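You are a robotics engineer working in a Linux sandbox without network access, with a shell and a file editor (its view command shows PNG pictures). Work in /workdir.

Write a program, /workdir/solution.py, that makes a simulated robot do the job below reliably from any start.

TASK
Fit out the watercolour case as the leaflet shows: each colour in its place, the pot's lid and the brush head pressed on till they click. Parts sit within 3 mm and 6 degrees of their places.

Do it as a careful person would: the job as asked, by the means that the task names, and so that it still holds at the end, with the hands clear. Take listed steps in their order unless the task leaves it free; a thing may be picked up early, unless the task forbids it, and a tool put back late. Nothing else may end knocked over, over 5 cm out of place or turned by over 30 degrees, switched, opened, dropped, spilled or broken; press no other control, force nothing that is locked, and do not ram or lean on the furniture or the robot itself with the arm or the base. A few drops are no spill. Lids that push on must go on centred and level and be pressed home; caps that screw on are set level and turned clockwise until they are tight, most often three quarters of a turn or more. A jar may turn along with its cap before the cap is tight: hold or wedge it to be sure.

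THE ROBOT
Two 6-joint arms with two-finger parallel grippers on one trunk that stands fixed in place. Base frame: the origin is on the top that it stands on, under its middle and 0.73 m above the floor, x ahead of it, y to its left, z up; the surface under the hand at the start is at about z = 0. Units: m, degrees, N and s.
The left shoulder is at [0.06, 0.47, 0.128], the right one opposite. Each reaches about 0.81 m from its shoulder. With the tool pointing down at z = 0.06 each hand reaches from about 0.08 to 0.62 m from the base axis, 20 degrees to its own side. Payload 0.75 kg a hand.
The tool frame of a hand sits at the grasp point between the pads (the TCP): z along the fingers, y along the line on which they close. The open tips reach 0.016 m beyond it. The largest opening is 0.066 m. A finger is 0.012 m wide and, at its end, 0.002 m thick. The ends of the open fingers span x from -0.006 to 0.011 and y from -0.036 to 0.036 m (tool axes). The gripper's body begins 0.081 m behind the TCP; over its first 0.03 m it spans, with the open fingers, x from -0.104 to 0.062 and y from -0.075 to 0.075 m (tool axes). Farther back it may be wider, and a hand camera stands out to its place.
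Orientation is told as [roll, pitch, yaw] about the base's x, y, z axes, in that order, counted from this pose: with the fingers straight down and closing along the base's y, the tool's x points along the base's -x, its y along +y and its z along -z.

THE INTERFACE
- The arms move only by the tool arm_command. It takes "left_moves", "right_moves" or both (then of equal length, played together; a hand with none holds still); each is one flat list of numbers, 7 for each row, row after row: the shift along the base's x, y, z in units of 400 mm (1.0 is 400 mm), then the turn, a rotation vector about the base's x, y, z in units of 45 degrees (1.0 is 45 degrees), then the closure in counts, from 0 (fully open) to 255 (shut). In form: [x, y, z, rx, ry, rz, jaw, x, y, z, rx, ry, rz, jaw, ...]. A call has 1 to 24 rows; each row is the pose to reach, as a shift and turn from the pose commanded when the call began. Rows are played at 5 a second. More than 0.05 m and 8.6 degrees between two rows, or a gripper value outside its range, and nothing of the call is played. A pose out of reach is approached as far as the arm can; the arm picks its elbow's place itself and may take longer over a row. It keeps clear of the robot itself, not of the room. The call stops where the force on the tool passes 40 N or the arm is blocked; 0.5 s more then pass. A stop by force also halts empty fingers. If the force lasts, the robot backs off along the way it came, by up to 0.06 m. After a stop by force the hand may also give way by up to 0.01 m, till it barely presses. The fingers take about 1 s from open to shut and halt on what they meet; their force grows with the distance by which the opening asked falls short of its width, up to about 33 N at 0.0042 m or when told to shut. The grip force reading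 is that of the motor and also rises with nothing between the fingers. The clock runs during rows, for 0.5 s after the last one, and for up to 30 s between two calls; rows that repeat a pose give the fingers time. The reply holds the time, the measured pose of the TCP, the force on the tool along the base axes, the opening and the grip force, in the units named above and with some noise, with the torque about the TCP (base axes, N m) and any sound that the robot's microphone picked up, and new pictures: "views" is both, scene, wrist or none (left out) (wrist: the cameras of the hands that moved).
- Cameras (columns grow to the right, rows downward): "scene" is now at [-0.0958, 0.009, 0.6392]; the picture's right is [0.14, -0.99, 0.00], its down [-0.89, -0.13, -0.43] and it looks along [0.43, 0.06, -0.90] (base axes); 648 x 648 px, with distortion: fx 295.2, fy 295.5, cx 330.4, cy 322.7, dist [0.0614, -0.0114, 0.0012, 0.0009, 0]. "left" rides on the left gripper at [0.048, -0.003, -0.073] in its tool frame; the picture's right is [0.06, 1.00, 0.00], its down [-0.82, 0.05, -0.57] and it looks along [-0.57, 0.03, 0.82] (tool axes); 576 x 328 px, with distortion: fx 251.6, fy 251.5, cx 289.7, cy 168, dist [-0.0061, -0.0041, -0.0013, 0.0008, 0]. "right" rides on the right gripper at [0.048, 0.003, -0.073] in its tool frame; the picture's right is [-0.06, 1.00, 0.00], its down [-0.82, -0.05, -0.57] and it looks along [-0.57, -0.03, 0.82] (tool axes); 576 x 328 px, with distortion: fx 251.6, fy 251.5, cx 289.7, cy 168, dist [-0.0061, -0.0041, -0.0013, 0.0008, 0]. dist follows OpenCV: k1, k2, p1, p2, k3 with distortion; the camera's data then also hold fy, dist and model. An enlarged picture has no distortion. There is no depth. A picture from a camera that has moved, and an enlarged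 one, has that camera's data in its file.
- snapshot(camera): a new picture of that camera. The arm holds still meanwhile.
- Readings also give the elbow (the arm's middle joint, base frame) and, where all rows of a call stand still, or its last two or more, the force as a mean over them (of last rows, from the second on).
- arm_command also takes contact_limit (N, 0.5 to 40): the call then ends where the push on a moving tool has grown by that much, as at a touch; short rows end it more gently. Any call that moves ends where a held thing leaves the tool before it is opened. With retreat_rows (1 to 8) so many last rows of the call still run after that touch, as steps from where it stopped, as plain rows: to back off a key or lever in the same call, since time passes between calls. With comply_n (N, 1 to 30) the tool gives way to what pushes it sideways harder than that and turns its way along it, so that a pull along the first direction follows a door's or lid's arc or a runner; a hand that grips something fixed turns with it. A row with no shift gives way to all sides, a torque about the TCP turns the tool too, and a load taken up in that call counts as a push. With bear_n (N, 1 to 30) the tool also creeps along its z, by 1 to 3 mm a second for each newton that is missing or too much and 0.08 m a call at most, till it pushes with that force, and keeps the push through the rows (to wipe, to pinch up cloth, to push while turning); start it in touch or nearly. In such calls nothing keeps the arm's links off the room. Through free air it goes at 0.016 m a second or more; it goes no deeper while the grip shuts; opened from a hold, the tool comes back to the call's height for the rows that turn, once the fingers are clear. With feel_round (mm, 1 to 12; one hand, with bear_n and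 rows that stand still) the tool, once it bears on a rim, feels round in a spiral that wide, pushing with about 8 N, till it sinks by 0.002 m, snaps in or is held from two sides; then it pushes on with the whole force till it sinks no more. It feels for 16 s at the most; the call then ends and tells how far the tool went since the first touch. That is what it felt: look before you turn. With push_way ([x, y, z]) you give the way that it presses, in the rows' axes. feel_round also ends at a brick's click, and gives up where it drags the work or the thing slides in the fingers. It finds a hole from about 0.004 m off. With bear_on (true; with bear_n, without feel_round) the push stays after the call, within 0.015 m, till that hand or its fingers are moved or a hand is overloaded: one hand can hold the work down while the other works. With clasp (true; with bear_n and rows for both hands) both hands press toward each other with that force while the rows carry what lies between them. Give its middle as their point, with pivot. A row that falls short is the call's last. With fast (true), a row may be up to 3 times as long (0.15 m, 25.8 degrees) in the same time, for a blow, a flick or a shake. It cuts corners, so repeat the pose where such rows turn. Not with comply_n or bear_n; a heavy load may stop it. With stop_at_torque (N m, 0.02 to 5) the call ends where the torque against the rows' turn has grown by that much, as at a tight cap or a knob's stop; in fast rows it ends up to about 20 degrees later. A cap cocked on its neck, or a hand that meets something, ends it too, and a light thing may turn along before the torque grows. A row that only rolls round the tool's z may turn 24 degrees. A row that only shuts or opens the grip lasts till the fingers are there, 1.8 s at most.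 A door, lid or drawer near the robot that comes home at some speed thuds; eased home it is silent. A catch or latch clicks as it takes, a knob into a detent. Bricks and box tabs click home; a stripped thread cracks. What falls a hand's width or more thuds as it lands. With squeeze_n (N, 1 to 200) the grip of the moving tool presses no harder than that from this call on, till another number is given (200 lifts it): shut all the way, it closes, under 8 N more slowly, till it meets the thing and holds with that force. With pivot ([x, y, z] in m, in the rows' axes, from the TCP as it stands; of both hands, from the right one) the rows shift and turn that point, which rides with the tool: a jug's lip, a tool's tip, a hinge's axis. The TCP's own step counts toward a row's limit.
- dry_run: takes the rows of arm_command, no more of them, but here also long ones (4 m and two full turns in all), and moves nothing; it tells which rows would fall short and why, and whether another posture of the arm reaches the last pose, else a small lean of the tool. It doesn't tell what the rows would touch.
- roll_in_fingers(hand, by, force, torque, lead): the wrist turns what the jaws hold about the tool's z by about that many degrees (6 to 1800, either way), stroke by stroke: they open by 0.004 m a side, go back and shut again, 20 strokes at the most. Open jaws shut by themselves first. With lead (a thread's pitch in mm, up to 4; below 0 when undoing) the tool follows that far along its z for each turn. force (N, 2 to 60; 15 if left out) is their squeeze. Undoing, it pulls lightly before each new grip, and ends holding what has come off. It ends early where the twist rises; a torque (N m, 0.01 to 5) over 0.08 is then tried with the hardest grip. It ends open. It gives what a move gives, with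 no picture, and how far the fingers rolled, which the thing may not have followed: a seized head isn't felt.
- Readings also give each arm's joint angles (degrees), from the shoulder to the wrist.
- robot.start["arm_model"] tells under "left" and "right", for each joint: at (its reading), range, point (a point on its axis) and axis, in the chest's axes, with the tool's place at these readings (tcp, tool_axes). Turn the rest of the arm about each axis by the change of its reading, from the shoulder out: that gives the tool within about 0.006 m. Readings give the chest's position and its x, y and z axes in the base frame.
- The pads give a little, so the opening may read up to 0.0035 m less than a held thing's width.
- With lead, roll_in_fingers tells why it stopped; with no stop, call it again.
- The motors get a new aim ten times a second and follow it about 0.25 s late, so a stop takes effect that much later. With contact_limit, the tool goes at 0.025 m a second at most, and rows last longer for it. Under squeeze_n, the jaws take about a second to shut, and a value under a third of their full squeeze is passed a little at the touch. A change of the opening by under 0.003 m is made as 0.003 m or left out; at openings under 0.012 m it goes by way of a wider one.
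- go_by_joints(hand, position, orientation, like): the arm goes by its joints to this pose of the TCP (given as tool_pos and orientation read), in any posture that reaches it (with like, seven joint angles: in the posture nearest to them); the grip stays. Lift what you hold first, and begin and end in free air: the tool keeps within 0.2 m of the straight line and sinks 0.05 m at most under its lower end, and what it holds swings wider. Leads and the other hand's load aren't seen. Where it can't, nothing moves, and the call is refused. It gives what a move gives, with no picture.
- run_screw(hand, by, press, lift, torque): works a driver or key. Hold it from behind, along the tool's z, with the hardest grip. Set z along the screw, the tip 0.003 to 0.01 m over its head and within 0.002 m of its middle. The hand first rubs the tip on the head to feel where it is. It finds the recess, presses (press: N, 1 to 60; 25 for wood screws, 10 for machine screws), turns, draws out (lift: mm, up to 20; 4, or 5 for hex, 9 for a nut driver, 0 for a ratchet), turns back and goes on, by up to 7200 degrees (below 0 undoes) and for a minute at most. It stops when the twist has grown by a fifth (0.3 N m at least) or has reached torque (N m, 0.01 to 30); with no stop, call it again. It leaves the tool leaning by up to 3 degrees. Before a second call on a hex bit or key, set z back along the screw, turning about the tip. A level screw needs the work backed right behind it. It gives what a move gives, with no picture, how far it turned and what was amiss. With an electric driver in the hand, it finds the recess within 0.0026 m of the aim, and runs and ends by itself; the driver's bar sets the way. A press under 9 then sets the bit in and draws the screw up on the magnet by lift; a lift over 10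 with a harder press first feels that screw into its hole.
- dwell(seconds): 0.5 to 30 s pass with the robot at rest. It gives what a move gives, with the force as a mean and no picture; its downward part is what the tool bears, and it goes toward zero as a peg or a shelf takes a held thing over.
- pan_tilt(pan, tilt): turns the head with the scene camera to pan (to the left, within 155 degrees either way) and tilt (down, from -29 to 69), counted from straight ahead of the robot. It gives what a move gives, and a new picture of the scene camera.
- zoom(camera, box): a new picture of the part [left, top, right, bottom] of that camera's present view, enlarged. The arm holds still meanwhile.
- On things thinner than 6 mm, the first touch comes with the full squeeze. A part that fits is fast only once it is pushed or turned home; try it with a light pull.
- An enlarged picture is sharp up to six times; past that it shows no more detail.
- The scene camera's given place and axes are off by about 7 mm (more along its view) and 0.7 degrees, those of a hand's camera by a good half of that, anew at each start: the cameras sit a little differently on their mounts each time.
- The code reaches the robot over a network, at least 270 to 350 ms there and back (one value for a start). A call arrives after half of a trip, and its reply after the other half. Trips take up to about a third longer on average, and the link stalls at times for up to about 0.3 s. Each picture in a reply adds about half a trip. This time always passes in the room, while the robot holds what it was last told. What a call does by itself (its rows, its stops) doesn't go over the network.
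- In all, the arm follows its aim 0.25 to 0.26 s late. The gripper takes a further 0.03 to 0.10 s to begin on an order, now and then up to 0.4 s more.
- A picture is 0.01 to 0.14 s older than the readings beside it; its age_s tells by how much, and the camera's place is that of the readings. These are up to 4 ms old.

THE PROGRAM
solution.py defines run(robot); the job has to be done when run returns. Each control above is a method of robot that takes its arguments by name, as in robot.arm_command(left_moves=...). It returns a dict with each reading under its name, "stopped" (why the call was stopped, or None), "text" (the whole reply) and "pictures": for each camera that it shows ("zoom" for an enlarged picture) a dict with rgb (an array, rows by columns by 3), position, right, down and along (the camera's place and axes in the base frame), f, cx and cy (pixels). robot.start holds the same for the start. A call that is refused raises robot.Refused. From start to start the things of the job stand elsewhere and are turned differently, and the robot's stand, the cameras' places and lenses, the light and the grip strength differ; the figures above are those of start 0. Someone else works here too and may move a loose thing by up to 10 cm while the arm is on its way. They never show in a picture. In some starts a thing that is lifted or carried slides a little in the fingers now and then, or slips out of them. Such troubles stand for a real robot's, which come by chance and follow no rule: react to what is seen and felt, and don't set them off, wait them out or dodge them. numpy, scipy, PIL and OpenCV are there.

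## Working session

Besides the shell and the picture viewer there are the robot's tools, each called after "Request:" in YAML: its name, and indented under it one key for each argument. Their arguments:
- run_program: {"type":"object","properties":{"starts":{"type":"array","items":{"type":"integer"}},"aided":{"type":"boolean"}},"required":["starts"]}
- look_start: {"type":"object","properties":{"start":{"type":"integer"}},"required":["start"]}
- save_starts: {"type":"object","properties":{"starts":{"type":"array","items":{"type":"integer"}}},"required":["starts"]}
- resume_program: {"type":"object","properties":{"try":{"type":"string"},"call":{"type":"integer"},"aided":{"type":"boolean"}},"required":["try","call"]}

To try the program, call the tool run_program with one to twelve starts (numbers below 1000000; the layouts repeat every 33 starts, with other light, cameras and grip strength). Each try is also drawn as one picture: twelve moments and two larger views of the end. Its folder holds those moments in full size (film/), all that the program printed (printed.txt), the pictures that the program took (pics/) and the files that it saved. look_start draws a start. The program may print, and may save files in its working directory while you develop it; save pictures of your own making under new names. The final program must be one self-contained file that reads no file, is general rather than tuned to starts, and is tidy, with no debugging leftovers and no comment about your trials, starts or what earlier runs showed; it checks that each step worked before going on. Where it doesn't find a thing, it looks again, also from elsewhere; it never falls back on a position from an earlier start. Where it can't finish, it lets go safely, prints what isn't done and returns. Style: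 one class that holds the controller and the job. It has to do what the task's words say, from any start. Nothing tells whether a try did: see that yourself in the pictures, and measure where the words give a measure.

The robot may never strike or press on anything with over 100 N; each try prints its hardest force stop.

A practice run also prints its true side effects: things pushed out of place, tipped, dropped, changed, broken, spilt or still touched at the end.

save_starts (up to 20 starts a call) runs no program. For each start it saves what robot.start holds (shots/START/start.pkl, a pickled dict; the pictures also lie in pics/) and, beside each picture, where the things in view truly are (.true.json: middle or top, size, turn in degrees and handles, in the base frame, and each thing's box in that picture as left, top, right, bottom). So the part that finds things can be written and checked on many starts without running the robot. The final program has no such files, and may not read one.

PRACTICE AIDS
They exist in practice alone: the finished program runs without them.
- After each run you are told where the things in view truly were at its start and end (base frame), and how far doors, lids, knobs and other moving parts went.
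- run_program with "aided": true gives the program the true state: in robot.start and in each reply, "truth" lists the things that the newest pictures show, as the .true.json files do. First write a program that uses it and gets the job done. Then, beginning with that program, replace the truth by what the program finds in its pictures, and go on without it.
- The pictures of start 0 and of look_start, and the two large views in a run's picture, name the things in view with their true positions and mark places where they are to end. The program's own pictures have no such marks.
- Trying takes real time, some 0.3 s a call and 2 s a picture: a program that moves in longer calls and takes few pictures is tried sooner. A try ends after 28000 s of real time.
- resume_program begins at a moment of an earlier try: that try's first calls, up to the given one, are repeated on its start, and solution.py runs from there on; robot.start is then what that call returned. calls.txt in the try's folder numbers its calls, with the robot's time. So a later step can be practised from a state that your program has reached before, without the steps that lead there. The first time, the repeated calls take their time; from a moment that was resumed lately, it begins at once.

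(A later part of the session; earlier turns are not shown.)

```bash
cd /workdir; wc -l src/*.py; cat build.sh; cat src/f_detect.py
```

```text
   151 src/a_geom.py
   227 src/b_shapes.py
   291 src/c_vision.py
   125 src/d_gripper.py
   257 src/e_job.py
   228 src/f_detect.py
   147 src/g_plan.py
    64 src/h_calibrate.py
   285 src/i_handle.py
   164 src/j_run.py
     3 src/z_run.py
  1942 total
#!/bin/bash
cd /workdir; python3 - <<'P'
import glob,re
s=''.join(open(f).read() for f in sorted(glob.glob('src/[a-z]_*.py')))
s=re.sub(r'\n+(# -{20,} \w[^\n]*\n)',r'\n\n\n\1',s)
s=re.sub(r'\n+(class Job|def run\(robot)',r'\n\n\n\1',s)
open('main.py','w').write(s)
P

    # ------------------------------------------------------------ finding parts

    def supports(self):
        return [self.board, self.case] + [place.thing for place in self.places
                                          if place.thing and place.shape is CARRIER]

    def ground(self, points, margin=0.0):
        """Height of the table, the board, the case or a fitted carrier under these points."""
        height = np.zeros(points.shape[:-1])
        for thing in self.supports():
            local = spin(inverse(thing.pose), points - thing.pose[:3, 3])
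            over = (np.abs(local[..., :2]) < thing.shape.half[:2] + margin).all(-1)
            height[over] = thing.pose[2, 3] + thing.shape.half[2]
        return height

    def balance(self, view, camera):
        """Works out how white looks in a view, from the table, the board and the case."""
        pixels = grid(*[np.linspace(5, size - 5, 20) for size in view.free.shape[::-1]])
        eye, pixels = view.pose[:3, 3], pixels[in_sight(view, pixels)]
        rays = spin(view.pose, np.column_stack([(pixels - view.centre) / view.f, np.ones(len(pixels))]))
        low, high = (eye + rays * (level - eye[2]) / rays[:, 2:] for level in (12, 39))
        height = np.where(self.ground(high) > 20, self.ground(high), self.ground(low))
        colours = np.array([np.ones(3), SLATE, WOOD, np.ones(3)])[np.digitize(height, (6, 20, 41))]
        ratios = sample(view.smooth, pixels) / colours + 1e-3
        on_table = (np.abs(carry(inverse(self.case.pose), low)[:, :2]) < (200, 460)).all(1)
        ratios = ratios[on_table] if on_table.sum() > 60 else ratios
        cast = self.casts.setdefault(camera, np.median(ratios / ratios.mean(1, keepdims=True), 0))
        level = ratios.mean(1)
        plain = np.argsort((ratios / cast).std(1) / level)[:len(level) * 2 // 3]
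        view.white = cast * np.percentile(level[plain], 70)
        rim = carry(self.board.pose, grid((-1, 1), (-1, 1), [1])[[0, 1, 3, 2, 0]] * BOARD.half)
        for a, b in zip(rim, rim[1:]):
            points = np.linspace(a, b, 80)
            points = points[(points - view.pose[:3, 3]) @ view.pose[:3, 2] > 40]
            cv2.polylines(view.free, [project(view, points).round().astype(np.int32)], False, 0, 6)
        return view

    def vacant_seats(self, model):
        return [self.seat(place) for place in self.places
                if place.shape is model and place.base.thing and not place.thing]

    def settle(self, view, thing):
        """Slides a thing along its line of sight to where it rests best; returns the misfit."""
        place = thing.pose[:3, 3]
        ray = place - view.pose[:3, 3]
        hull = spin(thing.pose, thing.shape.hull)
        lows = np.arange(0, 96.0)
        places = place + np.outer((lows - hull[:, 2].min() - place[2]) / ray[2], ray)
        points = places[:, None] + hull
        sunk = (self.ground(points, -2) - points[..., 2]).max(1).clip(0)
        flat = lies_flat(thing.pose)
        if flat:
            misfit = sunk + (lows - self.ground(places, 1)).clip(0)
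        else:
            clear = points[..., 2] - self.ground(points, 2)
            raised = hull[:, 2] > hull[:, 2].min() + 8
            misfit = sunk + clear.min(1).clip(0) + 0.6 * clear[:, raised].min(1).clip(0)
        for seat in self.vacant_seats(thing.shape):
            away = np.linalg.norm(places - seat[:3, 3] - (0 if flat else 3) * Z, axis=1)
            misfit = np.where(away < (2 if flat else 4), away / 20 - 0.2, misfit)
        thing.pose = rigid(thing.pose[:3, :3], places[np.argmin(misfit - 0.001 * lows)])
        return misfit.min()

    def candidates(self, view, model, centre, extent):
        """Spots at which the picture may show this model, each with a merit and some rough poses."""
        cell = 3.0 if model is CARRIER else 2.0
        poses = attitudes(model, cell)
        upright = poses[:, 2, 2] > 0.999
        blocks = int(np.ceil(extent * max(model.half[2], 7) / view.pose[2, 3] / cell / 0.9))
        spots = []
        for offset in grid(*[(np.arange(blocks) * 2 + 1 - blocks) * extent / blocks] * 2):
            middle = np.r_[centre[:2] + offset, model.half[2]]
            middle[2] += max(8, self.ground(middle[None])[0] - 4)
            scores, shifts = search(view, model.edges, shift(middle) @ poses, shift(middle),
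                                    extent / blocks + cell, cell)
            scores[upright] *= 1.1
            best = scores.max(0)
            for i, j in np.argwhere((best == cv2.dilate(best, np.ones((7, 7)))) & (best > 0.36)):
                near = np.s_[max(i - 3, 0):i + 4, max(j - 3, 0):j + 4]
                local = scores[(slice(None), *near)].reshape(len(poses), -1)
                top = np.r_[np.argmax(local.max(1) * upright), np.argsort(-local.max(1))[:32]]
                rough = shift(middle + shifts[near].reshape(-1, 3)[local[top].argmax(1)]) @ poses[top]
                merit = local[top].max(1) * colour_fit(view, model, rough)
                chosen = np.unique(np.r_[0, 1 + np.argsort(-merit[1:])[:5]])
                spots.append(SimpleNamespace(view=view, merit=merit.max(), place=rough[merit.argmax(), :3, 3],
                                             poses=rough[chosen[merit[chosen] > 0.7 * merit.max()]]))
        return [spot for spot in spots if spot.merit > 0.25]

    def examine(self, view, model, pose, others, extent=3):
        """Refines a rough pose, and rates (.score) how well the picture shows the model there."""
        thing = SimpleNamespace(shape=model, pose=pose, view=view, looks=0)
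        scale = pixels_per_mm(view, pose[:3, 3])
        if lies_flat(pose):
            prior, turns = leeway((5, 5, 1), (0.7, 0.7, 10)), grid([0], [0], (-6, -3, 0, 3, 6))
        else:
            step = min(5, 100 / model.half.max())
            prior, turns = leeway((5, 5, 1.5), 10), step * grid(*[range(-2, 3)] * 3)
        self.settle(view, thing)
        thing.pose = matches(view, thing, extent, turns, others=others)[0]
        fit(view, [(thing, prior)], others, reaches=(round(1.5 + scale), 3, 2))
        misfit = self.settle(view, thing)
        fit(view, [(thing, prior)], others, reaches=(round(2.2 + scale / 3), 3, 2, 2))
        thing.paints = paint_misfits(view, thing, others) if model is PAN else 0
        colour = colour_fit(view, model, thing.pose[None], others)[0]
        thing.score = (thing.match * colour * min(1, thing.share + 0.3) - 0.03 * misfit
                       + 0.06 * (pose[2, 2] > 0.999) - 0.04 * (pose[2, 2] < -0.1))
        return thing

    def off_limits(self, place):
        """Whether a place lies off the table, in the leaflet or among the neighbour's work."""
        across = carry(inverse(self.case.pose), place[None])[0, 1]
        _, y, z = carry(inverse(self.leaflet.pose), place[None])[0]
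        return not -428 < across < 505 or (abs(y) < LEAFLET.half[1] and z < LEAFLET.half[2] + 3)

    def may_be_cell(self, pan):
        """Whether a pan may be just an empty cell of a carrier, which looks grey or unpainted."""
        colourless = min(pan.paints.max(1).min(), pan.paints[:, list(PAINTS).index("grey")].min()) < 0.7
        expected = any(thing.shape is PAN and apart(thing.pose, pan.pose) < 15 for thing in self.earlier)
        return colourless and not expected and self.ground(pan.pose[None, :3, 3], 8)[0] > 41

    def overlaps(self, view, place, things):
        """Whether, in a view, one of these things takes up a place."""
        eye, supports = view.pose[:3, 3], self.supports()
        loose = [thing for thing in things if all(thing is not support for support in supports)]
        return (covered(place[None] + 10 * unit(place - eye), eye, loose)[0]
                or any(np.linalg.norm(thing.pose[:3, 3] - place) < 10 for thing in loose))

    def detect(self, spots, model, count, others):
        """The things of this model at these spots that don't overlap any other, the best first."""
        examined, kept = [], []
        for spot in sorted(spots, key=lambda spot: -spot.merit):
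            sure = [thing for thing in examined if thing.score > model.sure]
            if len(examined) > 4 * count + 3 or (len(sure) >= count and len(examined) > count + 1):
                break
            if self.off_limits(spot.place) or self.overlaps(spot.view, spot.place, others + sure):
                continue
            thing = best_of(self.examine(spot.view, model, pose, others) for pose in spot.poses)
            variants = lookalikes(model, thing.pose) + [levelled(thing.pose)] * (not lies_flat(thing.pose))
            thing = best_of([thing] + [self.examine(spot.view, model, pose, others) for pose in variants])
            if model is PAN and self.may_be_cell(thing):
                thing.score *= 0.5
            examined.append(thing)
        for thing in sorted(examined, key=lambda thing: -thing.score):
            if thing.score > 0.3 and not self.overlaps(thing.view, thing.pose[:3, 3], others + kept):
                kept.append(thing)
        return kept

    def missing(self, model):
        """How many things of this model are still to be found."""
        wanted = max(1, sum(place.shape is model for place in self.places))
        return wanted - sum(thing.shape is model for thing in self.things)

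    def collect(self, tiles, extent):
        """Adds the missing things that these (view, centre) pairs show; returns the doubtful ones.

        A tipped thing is harder to see: it counts as found if it is likely from two sides.
        """
        doubtful = []
        for model in [model for model in PARTS if self.missing(model)]:
            spots = [spot for view, centre in tiles
                     for spot in self.candidates(view, model, centre, extent)]
            for thing in self.detect(spots, model, self.missing(model), self.things):
                twice = thing.pose[2, 2] < 0.99 and any(
                    other.shape is model and is_likely(other) and apart(other.pose, thing.pose) < 5
                    for other in self.doubts)
                if thing.score + 0.12 * twice > model.sure and self.missing(model):
                    self.things.append(thing)
                else:
                    doubtful.append(thing)
        self.doubts += doubtful
        return sorted(doubtful, key=lambda thing: -thing.score)

    def view_from_side(self, point, distance):
        """Aims a hand camera at a point, from a side that the scene camera misses; returns its arm."""
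        away, choices = unit((point - self.scene_pose[:3, 3]) * [1, 1, 0]), []
        for arm in self.arms:
            tools = self.viewpoints(arm, point, distance)
            sides = unit((tools @ arm.mount)[:, :3, 3] - point) @ away
            costs = self.strain(arm, tools) + 8 * np.abs(sides - 0.4) + self.random.uniform(0, 3, len(tools))
            choices += zip(costs, [arm] * len(tools), tools)
        _, arm, tool = min(choices, key=lambda choice: choice[0], default=(None,) * 3)
        if arm:
            self.make_room(arm)
            self.grip(arm, FULL_OPENING)
            self.travel(arm, tool)
        return arm

    def inspect(self, point, distance, follow_up=True):
        """Looks for the missing things around a point, and more closely at what is likely."""
        arm = self.view_from_side(point, distance)
        if arm:
            view = self.hand_view(arm, point + 0.45 * distance * grid((-1, 1), (-1, 1), [0]))
            for doubt in self.collect([(self.balance(view, arm.name), point)], 0.35 * distance)[:2]:
                if follow_up and is_likely(doubt) and self.missing(doubt.shape):
                    self.inspect(doubt.pose[:3, 3], 0.8 * distance, False)

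    def scan(self, x, extent, ys):
        """Searches two rows of squares, x before and behind the case's middle, with the scene camera."""
        tiles = [(self.balance(self.scene_view(centre, (extent + 30, extent + 30, 0)), "scene"), centre)
                 for centre in carry(self.case.pose, grid((-x, x), ys, [-11]))]
        return self.collect(tiles, extent)

    def survey(self):
        """Finds the loose parts with the scene camera; the hands' cameras settle what is doubtful."""
        self.make_room(None)
        self.follow_case()
        self.earlier, self.doubts = self.loose(), []
        self.things = [self.board, self.case] + [place.thing for place in self.places if place.thing]
        doubtful = self.scan(135, 135, (-300, -30, 240, 430))
        if any(self.missing(place.shape) for place in self.places):
            doubtful += self.scan(320, 70, (-350, -210, -70, 70, 210, 350))
        for hint in self.earlier + sorted(doubtful, key=lambda thing: -thing.score)[:12]:
            point = hint.pose[:3, 3]
            taken = any(apart(thing.pose, hint.pose) < 12 for thing in self.things)
            if hint.shape is not STAND and self.missing(hint.shape) and not taken:
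                self.inspect(point, 260 if hint.shape is CARRIER else 190)

    def look_around(self, place):
        """Searches the whole work area with the hands' cameras for the part that belongs in a place."""
        spots = grid((-230, -115, 0, 115, 230), np.arange(460, -400, -120), [-11])
        spots[:, :2] += self.random.uniform(-25, 25, 2)
        side = 1 if place.shape is PAN else -1
        for point in carry(self.case.pose, spots[np.argsort(-side * spots[:, 1], kind="stable")]):
            self.inspect(point, 240)
            if self.choose(place):
                return
        raise RuntimeError("the %s is not to be found" % place.name)
```

```bash
cd /workdir; cat src/d_gripper.py src/e_job.py
```

```text
# ---------------------------------------------------------------- the gripper
# The tool frame used here lies between the fingertips: z along the fingers, y across them.

TIPS = shift((4.4, 0, 16.1))
DOWN = np.diag([-1.0, 1, -1, 1])
FULL_OPENING = 66.0
TIME_LIMIT = 9000
STIFFNESS = 1000 * np.array([330, 330, 240, 60, 60, 60])
POSTURE = DEG * np.array([[-135, -95, 28, -125, 12, -166], [135, 62, 165, 125, 120, 166]])


def finger_corners(opening, depth):
    """Corners of both fingers' cross-sections this far behind the tips."""
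    xs = -5 - 0.36 * min(depth, 55), 5 + 0.194 * depth
    ys = opening / 2 - 0.1 + 0.1 * depth, opening / 2 + 1.5 + 0.45 * min(depth, 65)
    return np.array([[[x, side * y, -depth] for x in xs for y in ys] for side in (1, -1)])


def finger_shape(opening):
    """The fingers' edges that the hand camera sees."""
    edges = []
    for tip, root in zip(finger_corners(opening, 0), finger_corners(opening, 28)):
        edges += [line(tip[0], tip[2], 6, (X, X))]
        edges += [line(tip[i], root[i], 12, (X, X)) for i in (0, 2, 3)]
    return shape("fingers", (0, 0, 0), edges)


def gripper_points(opening):
    """Points on the fingers, the camera and the body, each with the room it needs (4th column)."""
    sections = np.vstack([finger_corners(opening, depth)
                          for depth in (0, 4, 8, 13, 19, 26, 35, 46, 60, 78)])
    points = np.vstack([
        sections.reshape(-1, 3), (sections[:, :2] + sections[:, 2:]).reshape(-1, 3) / 2,
        grid((30, 44, 58), (-22, 0, 22), [-87]),
        grid(np.linspace(-108, 58, 10), np.linspace(-75, 75, 9), [-97]),
        grid((-108, -25, 58), (-75, 0, 75), (-135, -180)), grid((-45, 45), (-45, 45), [-250])])
    return np.column_stack([points, np.minimum(-0.08 * points[:, 2], 12)])


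def room_to_base(links, q):
    """About how much nearer the robot lets a hand come to its own arm's base."""
    spots = carry(forward(links, q) @ TIPS, np.array([[0, 34, -33], [0, -34, -33], [-13, 0, -150]]))
    base = links.shoulder * [1, 1, 0] + 20 * Z
    return (np.linalg.norm(spots - base, axis=-1) - [139, 139, 203]).min(-1)


def grasps(model):
    """Poses of the tool in a model's frame, with the width held and a cost for each.

    Tall things are best held with a lean that lets the hand camera see their side, flat things
    so that it looks down on them.
    """
    sides = [0] if model.is_round else np.flatnonzero(model.half < FULL_OPENING / 2 - 5)
    found, tallness = [], min(max(model.half[2] / model.half[0] - 0.5, 0) * 2, 4)
    for side, way, angle, short in grid(sides, (1, -1), np.arange(0, 360, 7.5), (0, 2)):
        across = way * np.eye(3)[int(side)]
        towards = spin(turn(across, DEG * angle), -Z if side < 2 else X)
        axes = np.column_stack([np.cross(across, towards), across, towards])
        if way > 0 or not model.is_round:
            found.append((rigid(axes, model.grip * Z - short * towards), 2 * model.half[int(side)],
                          0.4 * short + 1.5 * (model is BLOCK and side == 0)
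                          + tallness * np.clip(1 + axes[2, 0] / 0.37, 0, 1.5)
                          + (4 - tallness) * np.clip(-3 * axes[2, 0] - 1, 0, 1)))
    return SimpleNamespace(**dict(zip(("poses", "widths", "costs"), map(np.array, zip(*found)))))


def dodges(model):
    """Ways to a thing in a tight spot, the cheapest first: penalty, offset along it, degrees askew.

    Fingers that come askew turn the thing straight as they close, unless they span its length.
    """
    offsets = range(-50, 51, 25) if model is CARRIER else [0]
    ways = grid(offsets, min(12, 600 / model.half.max()) * np.arange(-3, 4))
    return sorted((6 * way.any() + np.abs(way) @ [1 / 12, 1 / 6], *way) for way in ways)


def symmetries(model, step=15):
    return turn(Z, DEG * np.arange(0, 360, step if model.is_round else 180))


def nearest_twin(model, pose, like):
    """Of the poses in which a model looks the same as at pose, the one nearest to like."""
    twins = pose @ symmetries(model, 0.25)
    return twins[(twins * like)[:, :3, :3].sum((1, 2)).argmax()]


def lookalikes(model, pose):
    """Other poses that a model at this pose is easily mistaken for."""
    if model is CARRIER:
        return [*pose @ shift(np.outer((1, -1), CELL_PITCH * X))]
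    if model is HANDLE and abs(pose[2, 2]) < 0.5:
        return [*pose @ all_pairs(shift(np.outer(range(-24, 25, 6), Z)), turn(X, (0, np.pi)))]
    return []


def cocked(place, seat):
    """Poses in which a thing stands on the floor of its seat with one side left on the rim."""
    ways = turn(Z, np.arange(6) * np.pi / 3)[:, :3, 0]
    leans = np.minimum(place.depth / (2 * np.abs(ways) @ place.shape.half), 10 * DEG)
    return seat @ shift(1.5 * ways + min(place.depth / 2, 3.5) * Z) @ turn(np.cross(ways, Z), leans)


def solid(size, pose, is_round=False):
    """An obstacle."""
    return SimpleNamespace(shape=SimpleNamespace(half=np.array(size) / 2, is_round=is_round), pose=pose)


def clearance(poses, points, obstacles):
    """For each pose, the least room that its points have to spare (40 mm at the most)."""
    room = np.full(len(poses), 40.0)
    world = carry(poses, points[:, :3]).astype(np.float32)
    low, high = world.min(1) - 52, world.max(1) + 52
    for obstacle in obstacles:
        place, half = obstacle.pose[:3, 3], obstacle.shape.half
        extent = np.abs(obstacle.pose[:3, :3]) @ half
        near = ((low < place + extent) & (high > place - extent)).all(1)
        local = np.abs((world[near] - place) @ obstacle.pose[:3, :3])
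        if obstacle.shape.is_round:
            local, half = np.dstack([np.hypot(local[..., 0], local[..., 1]), local[..., 2]]), half[1:]
        beyond = local - half
        distance = np.sqrt((beyond.clip(0) ** 2).sum(2)) + np.minimum(beyond.max(2), 0)
        room[near] = np.minimum(room[near], (distance - points[:, 3]).min(1, initial=40))
    return room

class Job:
    """The robot's controller and the job."""

    def __init__(self, robot):
        self.robot, self.time = robot, 0
        self.troubles = RuntimeError, ValueError, IndexError, cv2.error, robot.Refused
        self.arms = [self.make_arm(name) for name in ("left", "right")]
        self.lenses = dict(robot.start["pictures"])
        self.scene_pose = None
        self.casts = {}
        self.board = self.case = self.leaflet = None
        self.things, self.places, self.doubts, self.earlier, self.in_vain = [], [], [], [], []
        self.grasps = {model.name: grasps(model) for model in PARTS}
        self.random = np.random.default_rng(0)

    # ------------------------------------------------------------ moving

    def make_arm(self, name):
        start = self.robot.start
        arm = SimpleNamespace(name=name, jaw=0, bias=np.zeros(6), offsets=np.zeros(6), base=np.eye(4),
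                              drift=np.eye(4), held=None, grasp=None, width=0,
                              parked=False, anchored=False, clicked=False,
                              links=arm_links(start["arm_model"][name], start["chest position"]))
        self.read(arm, start)
        arm.aim = arm.q
        arm.stated_mount = inverse(forward(arm.links, arm.q)) @ camera_pose(start["pictures"][name])
        arm.mount = inverse(TIPS) @ arm.stated_mount
        return arm

    def read(self, arm, reply):
        rotation = Rotation.from_euler("xyz", reply[arm.name + "_orientation"], degrees=True)
        pose = rigid(rotation.as_matrix(), 1000 * np.array(reply[arm.name + "_tool_pos"])) @ DOWN
        arm.q = backward(arm.links, pose)
        arm.opening = 1000 * reply[arm.name + "_width"]
        self.time = reply["t"]
        arm.clicked |= any(sound in str(reply.get("heard")) for sound in ("snap", "click"))
        arm.force = np.array(reply.get(arm.name + "_mean force", reply[arm.name + "_contact_force"]))

    def tool(self, arm, q=None):
        """Where the tool truly is, by the calibration, when the joints read q."""
        bare = forward(arm.links, (arm.q if q is None else q) + arm.offsets)
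        return arm.drift @ arm.base @ bare @ TIPS

    def joints(self, arm, tool):
        bare = inverse(arm.drift @ arm.base) @ tool @ inverse(TIPS)
        return backward(arm.links, bare) - arm.offsets

    def rows(self, arm, aims, jaw):
        start = forward(arm.links, arm.aim)
        units = np.repeat([400, 45 * DEG], 3)
        rows = [[*(gap(pose, start) / units), jaw] for pose in forward(arm.links, aims)]
        return {arm.name + "_moves": np.ravel(rows).tolist()}

    def play(self, arm, aims, **options):
        """Plays these joint aims as rows, in as many calls as needed."""
        for first in range(0, len(aims), 24):
            part = aims[first:first + 24]
            reply = self.robot.arm_command(**self.rows(arm, part, arm.jaw), views="none", **options)
            self.read(arm, reply)
            arm.aim = part[-1]
            if reply["stopped"] or "out of reach" in reply["text"]:
                arm.aim, arm.anchored = arm.q + lead(arm.q, 0) + arm.bias, False
                raise RuntimeError(reply["stopped"] or "the %s hand can't get there" % arm.name)

    def move(self, arm, path, pace=40, free=True):
        """Moves through these joint angles at pace mm a row; in free air, it learns the aims' bias."""
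        path, aims = np.vstack([arm.q, np.clip(path, *(POSTURE + [[-3 * DEG], [3 * DEG]]))]), [arm.aim]
        for start, goal in zip(path, path[1:]):
            heading = np.sign(goal - start) * (np.abs(goal - start) > 1e-6)
            for q, share, step in ((start, 0.7, 40), (goal, 1, pace)):
                aim = q + lead(q, share * heading) + arm.bias
                poses = forward(arm.links, np.linspace(aims[-1], aim, 9))
                steps = np.array([gap(a, b) for a, b in zip(poses, poses[1:])]).reshape(8, 2, 3)
                count = int(8 * (np.linalg.norm(steps, axis=2) / [step, 8 * DEG]).max()) + 1
                aims += [*np.linspace(aims[-1], aim, count + 1)[1:]]
        self.play(arm, np.array([*aims[1:], aim]))
        if free and arm.anchored:
            arm.bias = arm.bias + 0.4 * np.clip(goal - arm.q, -DEG, DEG)
            arm.anchored = np.abs(arm.bias).max() < 1.5 * DEG
        elif free:
            arm.aim, arm.bias = arm.q + lead(arm.q, heading), np.zeros(6)
            arm.anchored = np.abs(goal - start).max() > 3 * DEG

    def slopes(self, arm, point):
        """How a frame that rides on the tool moves (6 rows) with each joint (6 columns)."""
        here = self.tool(arm) @ point
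        nearby = self.tool(arm, arm.q + 1e-4 * np.eye(6)) @ point
        return np.array([gap(near, here) for near in nearby]).T / 1e-4

    def reach(self, arm, pose, tolerance=1.0, pace=12, tries=10, upright=0.7):
        """Moves the tool straight to a pose, till it, or the foot of what it holds, is there.

        An error along the arc of the shoulder counts by the share upright.
        """
        levers, foot = (20, 20, 20), np.eye(4)
        if arm.held:
            model = arm.held.shape
            size, foot = model.half[:2].max(), inverse(arm.grasp) @ shift(-model.half[2] * Z)
            levers = max(size / 2, 8), max(size / 2, 8), 3 if model.is_round else 0.8 * size
        weights, left, stalls = np.diag([1, 1, upright, *levers]), np.inf, 0
        for _ in range(tries):
            start, slopes = self.tool(arm), self.slopes(arm, foot)
            weights[:2, 2] = -slopes[:2, 1] / slopes[2, 1]
            way, error = gap(pose, start), weights @ gap(pose @ foot, start @ foot)
            before, left = left, np.linalg.norm(error)
            if left < tolerance:
                break
            stalls += left > max(5, 0.75 * before)
            if stalls > 1:
                raise RuntimeError("the %s hand is held up" % arm.name)
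            if left < 2.5:
                path = arm.q + thrifty_step(weights @ slopes, error)
            else:
                shares = np.linspace(0, 1, 2 + int(np.linalg.norm(way[:3]) / 40))[1:]
                path = self.joints(arm, np.array([nudged(start, share * way) for share in shares]))
            self.move(arm, path, pace)

    def swung(self, arm, q, rise):
        """Joint angles that raise the tool by the shoulder alone, which scatters least sideways."""
        lever = np.linalg.norm((self.tool(arm, q)[:3, 3] - arm.links.shoulder)[:2])
        return q - np.eye(6)[1] * rise / lever

    def grip(self, arm, opening, **options):
        arm.jaw = float(np.clip(255 * (1 - opening / FULL_OPENING), 0, 255))
        self.play(arm, np.array([arm.aim] * 2), **options)

    def raised(self, arm, pose, height):
        """Joint angles for a tool pose lifted to a height, and drawn in where that is out of reach."""
        pose = shift(max(height - pose[2, 3], 0) * Z) @ pose
        inward = unit((arm.links.shoulder - pose[:3, 3]) * [1, 1, 0])
        q = self.joints(arm, shift(np.outer(np.arange(0, 200, 4), inward)) @ pose)
        return q[np.argmax(q[:, 2] > POSTURE[0, 2] - 4 * DEG)]

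    def rise(self, arm, height):
        tool = self.tool(arm)
        self.move(arm, self.raised(arm, tool, tool[2, 3] + height), 8)

    def travel(self, arm, goal):
        """Takes the tool up, across and down to a pose, on the lowest way that is clear."""
        arm.drift, arm.parked = np.eye(4), False
        start, points = self.tool(arm), gripper_points(arm.opening)
        if arm.held:
            load = carry(inverse(arm.grasp), arm.held.shape.hull)
            points = np.vstack([points, np.column_stack([load, np.zeros(len(load))])])
        obstacles, routes = self.obstacles(arm.held), []
        for height in min(start[2, 3], goal[2, 3]) + np.arange(0, 240, 12):
            first, last = self.raised(arm, start, height), self.raised(arm, goal, height)
            halfway = self.tool(arm, (first + last) / 2)
            inward = unit(([300, 0.6 * arm.links.shoulder[1], 0] - halfway[:3, 3]) * [1, 1, 0])
            for detour in (0, 120):
                route = [first, self.raised(arm, shift(detour * inward) @ halfway, height), last]
                poses = self.tool(arm, np.linspace(route[:2], route[1:], 25).reshape(-1, 6))
                room = min(clearance(poses, points, obstacles).min(), 16)
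                routes.append((height + 0.3 * detour - 40 * room, route))
            if min(routes, key=lambda entry: entry[0])[0] < height - 40 * 16:
                break
        route = min(routes, key=lambda entry: entry[0])[1]
        path = [arm.q]
        for q in [*route, self.joints(arm, goal)]:
            if np.abs(q - path[-1]).max() > 0.05 * DEG:
                path.append(q)
        self.move(arm, path[1:] or path, 30 if arm.held else 45)

    def park(self, arm):
        """Takes the arm out of the scene camera's view."""
        side = np.sign(arm.links.shoulder[1])
        pose = shift(arm.links.shoulder + [230, 110 * side, 130]) @ turn(Z, 25 * DEG * side) @ DOWN
        if self.case:
            self.travel(arm, self.tool(arm, backward(arm.links, pose)))
        else:
            self.move(arm, backward(arm.links, pose))
        arm.parked = True

    def make_room(self, worker):
        """Parks every arm but the one that is to work."""
        for arm in self.arms:
            if arm is not worker and not arm.parked:
                self.park(arm)

    # ------------------------------------------------------------ looking

    def zoom(self, camera, pose, points):
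        """An enlarged picture from the camera, which stands at pose, that takes in these points."""
        lens = self.lenses[camera]
        size = np.array(lens["rgb"].shape[1::-1])
        local = carry(inverse(pose), points)
        local[:, 2] = np.maximum(local[:, 2], 0.5 * np.abs(local[:, :2]).max(1))
        matrix = np.array([[lens["f"], 0, lens["cx"]], [0, lens["f"], lens["cy"]], [0, 0, 1]])
        pixels = cv2.projectPoints(local, np.zeros(3), np.zeros(3), matrix,
                                   np.array(lens.get("dist", np.zeros(5))))[0][:, 0]
        low, high = np.clip(pixels.min(0), 0, size), np.clip(pixels.max(0), 0, size)
        half = size / 2 * max(((high - low) / size).max(), 1 / 6)
        middle = np.clip((low + high) / 2, half, size - half)
        box = np.r_[middle - half, middle + half].round().astype(int).tolist()
        return self.robot.zoom(camera=camera, box=box)["pictures"]["zoom"]

    def scene_view(self, centre, half):
        corners = centre + grid((-1, 1), (-1, 1), (-1, 1)) * half
        return make_view(self.zoom("scene", self.scene_pose, corners), self.scene_pose)

    def hand_view(self, arm, points):
        picture = self.zoom(arm.name, self.tool(arm) @ arm.mount, points)
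        arm.q = backward(arm.links, camera_pose(picture) @ inverse(arm.stated_mount))
        view = make_view(picture, self.tool(arm) @ arm.mount)
        sections = np.hstack([finger_corners(arm.opening, depth) for depth in (0, 70)])
        for finger in carry(self.tool(arm), sections):
            hull = cv2.convexHull(project(view, finger).round().astype(np.int32))
            cv2.fillConvexPoly(view.free, hull, 0)
        view.free, view.shade = cv2.erode(view.free, np.ones((9, 9), np.uint8)), 0.45
        return view

    def find_case(self):
        """Finds the case and its board, and calibrates the scene camera on them."""
        middle, level = np.array([380, 60, 26.0]), leeway((50, 50, 0.01), (0.01, 0.01, 10))
        for pan, tilt in ((8, 58), (0, 62), (16, 54)):
            self.scene_pose = camera_pose(self.robot.pan_tilt(pan=pan, tilt=tilt)["pictures"]["scene"])
            view = self.scene_view(middle, (220, 330, 0))
            poses = shift(middle) @ turn(Z, DEG * np.arange(-30, 31, 2))
            scores, shifts = search(view, CASE.edges, poses, shift(middle), 200, 2.5, count=64)
            best = np.unravel_index(scores.argmax(), scores.shape)
            case = SimpleNamespace(shape=CASE, pose=shift(shifts[best[1:]]) @ poses[best[0]])
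            view = self.scene_view(case.pose[:3, 3], (170, 420, 0))
            fit(view, [(case, level)], camera=leeway(10, 1), reaches=(5, 4, 3, 2))
            board = SimpleNamespace(shape=BOARD, pose=case.pose @ shift(-20 * Z))
            fit(view, [(case, level), (board, level)], camera=leeway(10, 1), reaches=(5, 4, 3, 2, 2))
            self.scene_pose = view.pose
            view = self.scene_view(case.pose[:3, 3], (105, 145, 12))
            fit(view, [(case, level)], camera=leeway(1, 0.05), reaches=(5, 4, 3, 2))
            if case.match > 0.45:
                self.case, self.board, self.scene_pose = case, board, view.pose
                self.things, self.places = [board, case], places_in(case)
                self.balance(view, "scene")
                return self.find_leaflet()
        raise RuntimeError("the case is not to be seen")

    def find_leaflet(self):
        """Finds where along the back of the board the leaflet stands."""
        face = self.case.pose @ shift((195, 0, -26)) @ turn(Y, -60 * DEG) @ shift(LEAFLET.half[0] * X)
        pose = face @ shift(-LEAFLET.half[2] * Z)
        view = self.scene_view(face[:3, 3], (80, 400, 130))
        scores, shifts = search(view, LEAFLET.edges, pose[None], face, 180, 2.5, count=64)
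        level = np.abs(shifts @ face[:3, 0]) < 15
        best = shifts[level][scores[0, level].argmax()]
        self.leaflet = SimpleNamespace(shape=LEAFLET, pose=shift(best) @ pose)

    def follow_case(self):
        """Measures the case anew, as it can slide in its cleats, and moves its contents along."""
        view, before = self.scene_view(self.case.pose[:3, 3], (115, 155, 12)), self.case.pose
        starts = [before, *matches(view, self.case, 15, grid([0], [0], range(-3, 4)), others=self.things)]
        starts = [shift((before - start)[2, 3] * Z) @ start for start in starts]
        fit_best(view, self.case, starts, [(self.case, leeway((5, 5, 0.01), (0.01, 0.01, 2)))], self.things)
        if self.case.match < 0.35:
            self.case.pose = before
        for place in self.places:
            if place.thing:
                place.thing.pose = self.case.pose @ inverse(before) @ place.thing.pose
```

```bash
cd /workdir; cat src/g_plan.py src/h_calibrate.py
```

```text
    # ------------------------------------------------------------ planning

    def obstacles(self, *ignored):
        """The parts and what stands fixed: table, cleats, leaflet, wall, neighbour, robot."""
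        foot = self.case.pose @ shift(-self.case.pose[2, 3] * Z)
        fixed = [solid((3000, 3000, 100), shift(-50 * Z)),
                 solid((210, 40, 44), foot), solid((40, 292, 44), foot),
                 solid(2 * LEAFLET.half + [100, 16, 10], self.leaflet.pose),
                 solid((100, 3000, 2000), foot @ shift(415 * X)),
                 solid((330, 600, 24), foot @ shift(-725 * Y)),
                 solid((290, 600, 150), foot @ shift(-755 * Y))]
        fixed += [solid((width, width, 2 * height), np.eye(4), True)
                  for width, height in ((114, 45), (88, 110), (66, 700))]
        fixed += [solid((width, width, 2 * height), shift(arm.links.shoulder * [1, 1, 0]), True)
                  for arm in self.arms for width, height in ((216, 12), (140, 170))]
        return fixed + [thing for thing in self.things if all(thing is not i for i in ignored)]

    def strain(self, arm, tools):
        """A cost of the arm's posture at each tool pose; infinite out of reach."""
        q = self.joints(arm, tools)
        slack = np.minimum(q - POSTURE[0], POSTURE[1] - q) / DEG
        lean = angle_between(tools[..., :3, 2], -Z) / DEG
        cost = np.exp(-slack.clip(0) / 12) @ [1, 1, 5, 1, 2, 1] + (lean / 25) ** 2
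        folded = q[:, 2] > 120 * DEG
        if folded.any():
            cost[folded] += (22 - room_to_base(arm.links, q[folded])).clip(0) / 4
        return np.where((slack.min(-1) > 0) & (lean < 65), cost, np.inf)

    def grasp_costs(self, arm, model, pose, obstacles, wanted=True, spare=8):
        """For each grasp of a model at this pose, its least cost and the tool pose that has it.

        Poses like those that were approached in vain cost more.
        """
        options = self.grasps[model.name]
        tools = pose @ symmetries(model)[:, None] @ options.poses
        cost = np.where(wanted & (tools[..., 2, 2] < -0.4), options.costs, np.inf)
        for tool in self.in_vain:
            cost += 4 * (np.abs((tools - tool) / [1, 1, 1, 60]).max((2, 3)) < 0.35)
        for lift in (0, 30):
            open_ = np.isfinite(cost)
            if open_.any():
                cost[open_] += self.strain(arm, shift(lift * Z) @ tools[open_]) / 2
        for width in np.unique(options.widths):
            open_ = np.isfinite(cost) & (options.widths == width)
            if open_.any():
                room = clearance(tools[open_], gripper_points(width + spare), obstacles)
                cost[open_] += np.where(room > 0.3, 3 / (room.clip(0) + 0.5), np.inf)
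        return cost.min(0), tools[cost.argmin(0), np.arange(cost.shape[1])]

    def is_allowed(self, arm, tool, ask):
        """Whether the robot lets a hand come this near to its base; in doubt, ask a dry run."""
        inward = unit((arm.links.shoulder - tool[:3, 3]) * [1, 1, 0])
        outside, q = self.joints(arm, shift([60 * Z - 100 * inward, 4 * inward - 3 * Z]) @ tool)
        room = room_to_base(arm.links, q)
        if not (ask and -12 < room < 22):
            return room > 22
        aims = np.vstack([np.linspace(arm.aim, outside, 12)[1:], q + lead(q, 0)])
        return "short" not in self.robot.dry_run(**self.rows(arm, aims, 85))["text"]

    def picks(self, thing, obstacles):
        """The pose to grip a thing at, the opening to spare, and each arm's costs and tool poses."""
        model, least, best = thing.shape, np.inf, None
        for penalty, offset, degrees in dodges(model):
            if least < penalty + 3:
                break
            pose = nudged(thing.pose @ shift(offset * X), np.r_[0, 0, 0, DEG * degrees * Z])
            spare = 8 + abs(degrees) / 3
            picks = [self.grasp_costs(arm, model, pose, obstacles, spare=spare) for arm in self.arms]
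            for arm, (costs, tools) in zip(self.arms, picks):
                costs += abs(degrees) / 4 * (self.grasps[model.name].widths == 2 * model.half.max())
                for rank, i in enumerate(np.argsort(costs)[:np.isfinite(costs).sum()]):
                    costs[i] += 0 if self.is_allowed(arm, tools[i], ask=rank < 24) else np.inf
            cost = penalty + min(costs.min() for costs, _ in picks)
            if cost <= least:
                least, best = cost, (pose, spare, picks)
        return best

    def resting_poses(self, thing, near, count=200):
        """Free places where a thing can be put down, level, on the way to a point."""
        model, poses = thing.shape, []
        _table, *obstacles = self.obstacles(thing, self.board)
        hull = np.pad(model.hull, ((0, 0), (0, 1)))
        faces = [Z] if thing.pose[2, 2] > 0.4 else [Z, Z, X, Y][:3 if model.is_round else 4]
        if thing.pose[2, 2] < -0.4:
            faces[:2] = -Z, X
        for _ in range(12 * count):
            face = faces[len(poses) % len(faces)]
            pose = turn(Z, self.random.uniform(0, 2 * np.pi)) @ levelled(np.eye(4), face)
            pose[:2, 3] = self.case.pose[:2, 3] + self.random.uniform((-230, -380), (140, 380))
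            points = carry(pose, model.hull)
            ground = np.r_[self.ground(points, 6), self.ground(points, -6)]
            if np.ptp(ground) < 1 and ground[0] < 20:
                pose[2, 3] = ground[0] - points[:, 2].min()
                poses.append(pose)
        poses = np.array(poses)
        room = clearance(poses, hull, obstacles)
        detour = sum(np.linalg.norm(poses[:, :3, 3] - end, axis=1) for end in (thing.pose[:3, 3], near))
        cost = np.where(room > 10, detour / 250 + 20 / room.clip(1), np.inf)
        best = [i for i in np.argsort(cost)[:count] if np.isfinite(cost[i])]
        return poses[best], cost[best]

    def plan(self, thing, seat=None, variety=0):
        """The next transfer that brings a thing to its seat, or just aside: arm, grasp and goal.

        Random costs of up to variety lead to other grasps than those that have failed.
        """
        model, obstacles, plans = thing.shape, self.obstacles(thing), []
        gripped, spare, picks = self.picks(thing, obstacles)
        whims, ends = variety * self.random.random((2, len(picks[0][0]))) ** 0.3, picks

        def ready(pose):
            return pose[2, 2] > 0.5 or model.is_round

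        def consider(side, puts, extra, final):
            cost = picks[side][0] + puts[0] + extra + whims[side]
            best = cost.argmin()
            grasp, pick = inverse(np.array([gripped, thing.pose])) @ picks[side][1][best]
            plans.append(SimpleNamespace(
                cost=cost[best], arm=self.arms[side], grasp=grasp, pick=pick, spare=spare, final=final,
                width=self.grasps[model.name].widths[best], goal=puts[1][best] @ inverse(grasp)))

        if seat is not None:
            ends = [self.grasp_costs(arm, model, seat, obstacles) for arm in self.arms]
            for side in (0, 1) if ready(thing.pose) else ():
                consider(side, ends[side], 0, True)
        if all(plan.cost > 10 - variety / 2 for plan in plans):
            toward = (thing.pose if seat is None else seat)[:3, 3]
            righting = np.abs(self.grasps[model.name].poses[:, 2, 2] + 0.7) < 0.12
            for pose, detour in zip(*self.resting_poses(thing, toward)):
                puts = [self.grasp_costs(arm, model, pose, obstacles,
                                         np.isfinite(np.minimum(pick[0], end[0])) | righting)
                        for arm, pick, end in zip(self.arms, picks, ends)]
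                onward = min([30 - 10 * pose[2, 2] + put[0][righting].min(initial=15) for put in puts]
                             + [(put[0] + end[0]).min() for put, end in zip(puts, ends) if ready(pose)])
                for side in (0, 1):
                    consider(side, puts[side], 2 + detour + onward, False)
        best = min(plans, key=lambda plan: plan.cost)
        return best if np.isfinite(best.cost) else None

    def plan_rest(self, arm):
        """A free spot nearby where the arm can put down what it holds."""
        poses, costs = self.resting_poses(arm.held, arm.held.pose[:3, 3])
        tools = poses @ arm.grasp
        room = clearance(tools, gripper_points(arm.opening + 9), self.obstacles(arm.held))
        strain = (self.strain(arm, tools) + self.strain(arm, shift(30 * Z) @ tools)) / 2
        return poses[np.argmin(costs + strain.clip(0, 1e4) + 30 * (1 - room).clip(0))]

    # ------------------------------------------------------------ calibrating

    def viewpoints(self, arm, target, distance):
        """Tool poses from which the hand camera looks down on a point, the easiest first."""
        tools = all_pairs(turn(Z, DEG * np.arange(0, 360, 20)) @ DOWN, turn(Y, DEG * np.arange(-30, 31, 15)))
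        in_view = carry(tools @ arm.mount, distance * unit(np.array([[0, -0.3, 1.0]])))[:, 0]
        tools = shift(target - in_view) @ tools
        cost = self.strain(arm, tools)
        cost[clearance(tools, gripper_points(FULL_OPENING), self.obstacles()) < 25] = np.inf
        return tools[[i for i in np.argsort(cost) if np.isfinite(cost[i])]]

    def calibrate_mount(self, arm):
        """Finds how the hand camera sits relative to the fingertips."""
        corners = grid([0], (-45, 45), (30, -25))
        view = self.hand_view(arm, carry(self.tool(arm), corners))
        view.pose, view.free[:] = arm.mount, 1
        fingers = SimpleNamespace(shape=finger_shape(arm.opening), pose=np.eye(4))
        fingers.pose = matches(view, fingers, 9, depths=np.arange(-12, 13, 2))[0]
        fit(view, [(fingers, leeway(4, 0.3))], reaches=(6, 5, 4, 3, 2, 2))
        arm.mount = inverse(fingers.pose) @ arm.mount
        return fingers.match

    def calibrate(self, arm):
        """Fits the arm's joint offsets and base to sightings of the case from unlike postures."""
        targets = carry(self.case.pose, grid((-50, 50), (-70, 70), [11]))
        tools = np.vstack([self.viewpoints(arm, target, distance)[:14]
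                           for target in targets for distance in (215, 260)])
        postures, sightings = self.joints(arm, tools) * [3, 2, 2, 1, 1, 0.7], []
        novelty = -self.strain(arm, tools)

        def misfits(x):
            shoulder = shift(arm.links.shoulder)
            arm.offsets, arm.base = x[:6], nudged(shoulder, x[6:]) @ inverse(shoulder)
            errors = [gap(self.tool(arm, q), tool) * np.repeat([1, 200], 3) for q, tool in sightings]
            return np.r_[np.ravel(errors), x / np.repeat([3 * DEG, 12, 1.2 * DEG], (6, 3, 3))]

        x = np.zeros(12)
            chosen = novelty.argmax()
            distances = np.linalg.norm(postures - postures[chosen], axis=1)
            novelty = np.minimum(novelty, distances) if tried else distances
            try:
                self.travel(arm, tools[chosen])
            except self.troubles as trouble:
                self.note(trouble)
            if not tried:
                self.calibrate_mount(arm)
            view = self.hand_view(arm, carry(self.case.pose, CASE.hull))
            seen = SimpleNamespace(shape=CASE, pose=self.case.pose)
            rough = len(sightings) < 3
            doubt = 1 if rough else 0.35
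            seen.pose = matches(view, seen, 45 * doubt, doubt * grid(*[(-3, 0, 3)] * 2, range(-8, 9, 2)),
                                doubt * np.arange(-14, 15, 7))[0]
            fit(view, [(seen, leeway(15, 5))], reaches=(8, 6, 5, 4, 3, 2, 2))
            if seen.match > 0.45:
                view.pose = self.case.pose @ inverse(seen.pose) @ view.pose
                self.balance(view, arm.name)
                sightings.append((arm.q, view.pose @ inverse(arm.mount)))
                x = least_squares(misfits, x, loss="soft_l1", x_scale="jac").x
                misfits(x)
            if len(sightings) == 7:
                return
        raise RuntimeError("the %s hand's camera doesn't show the case" % arm.name)
```

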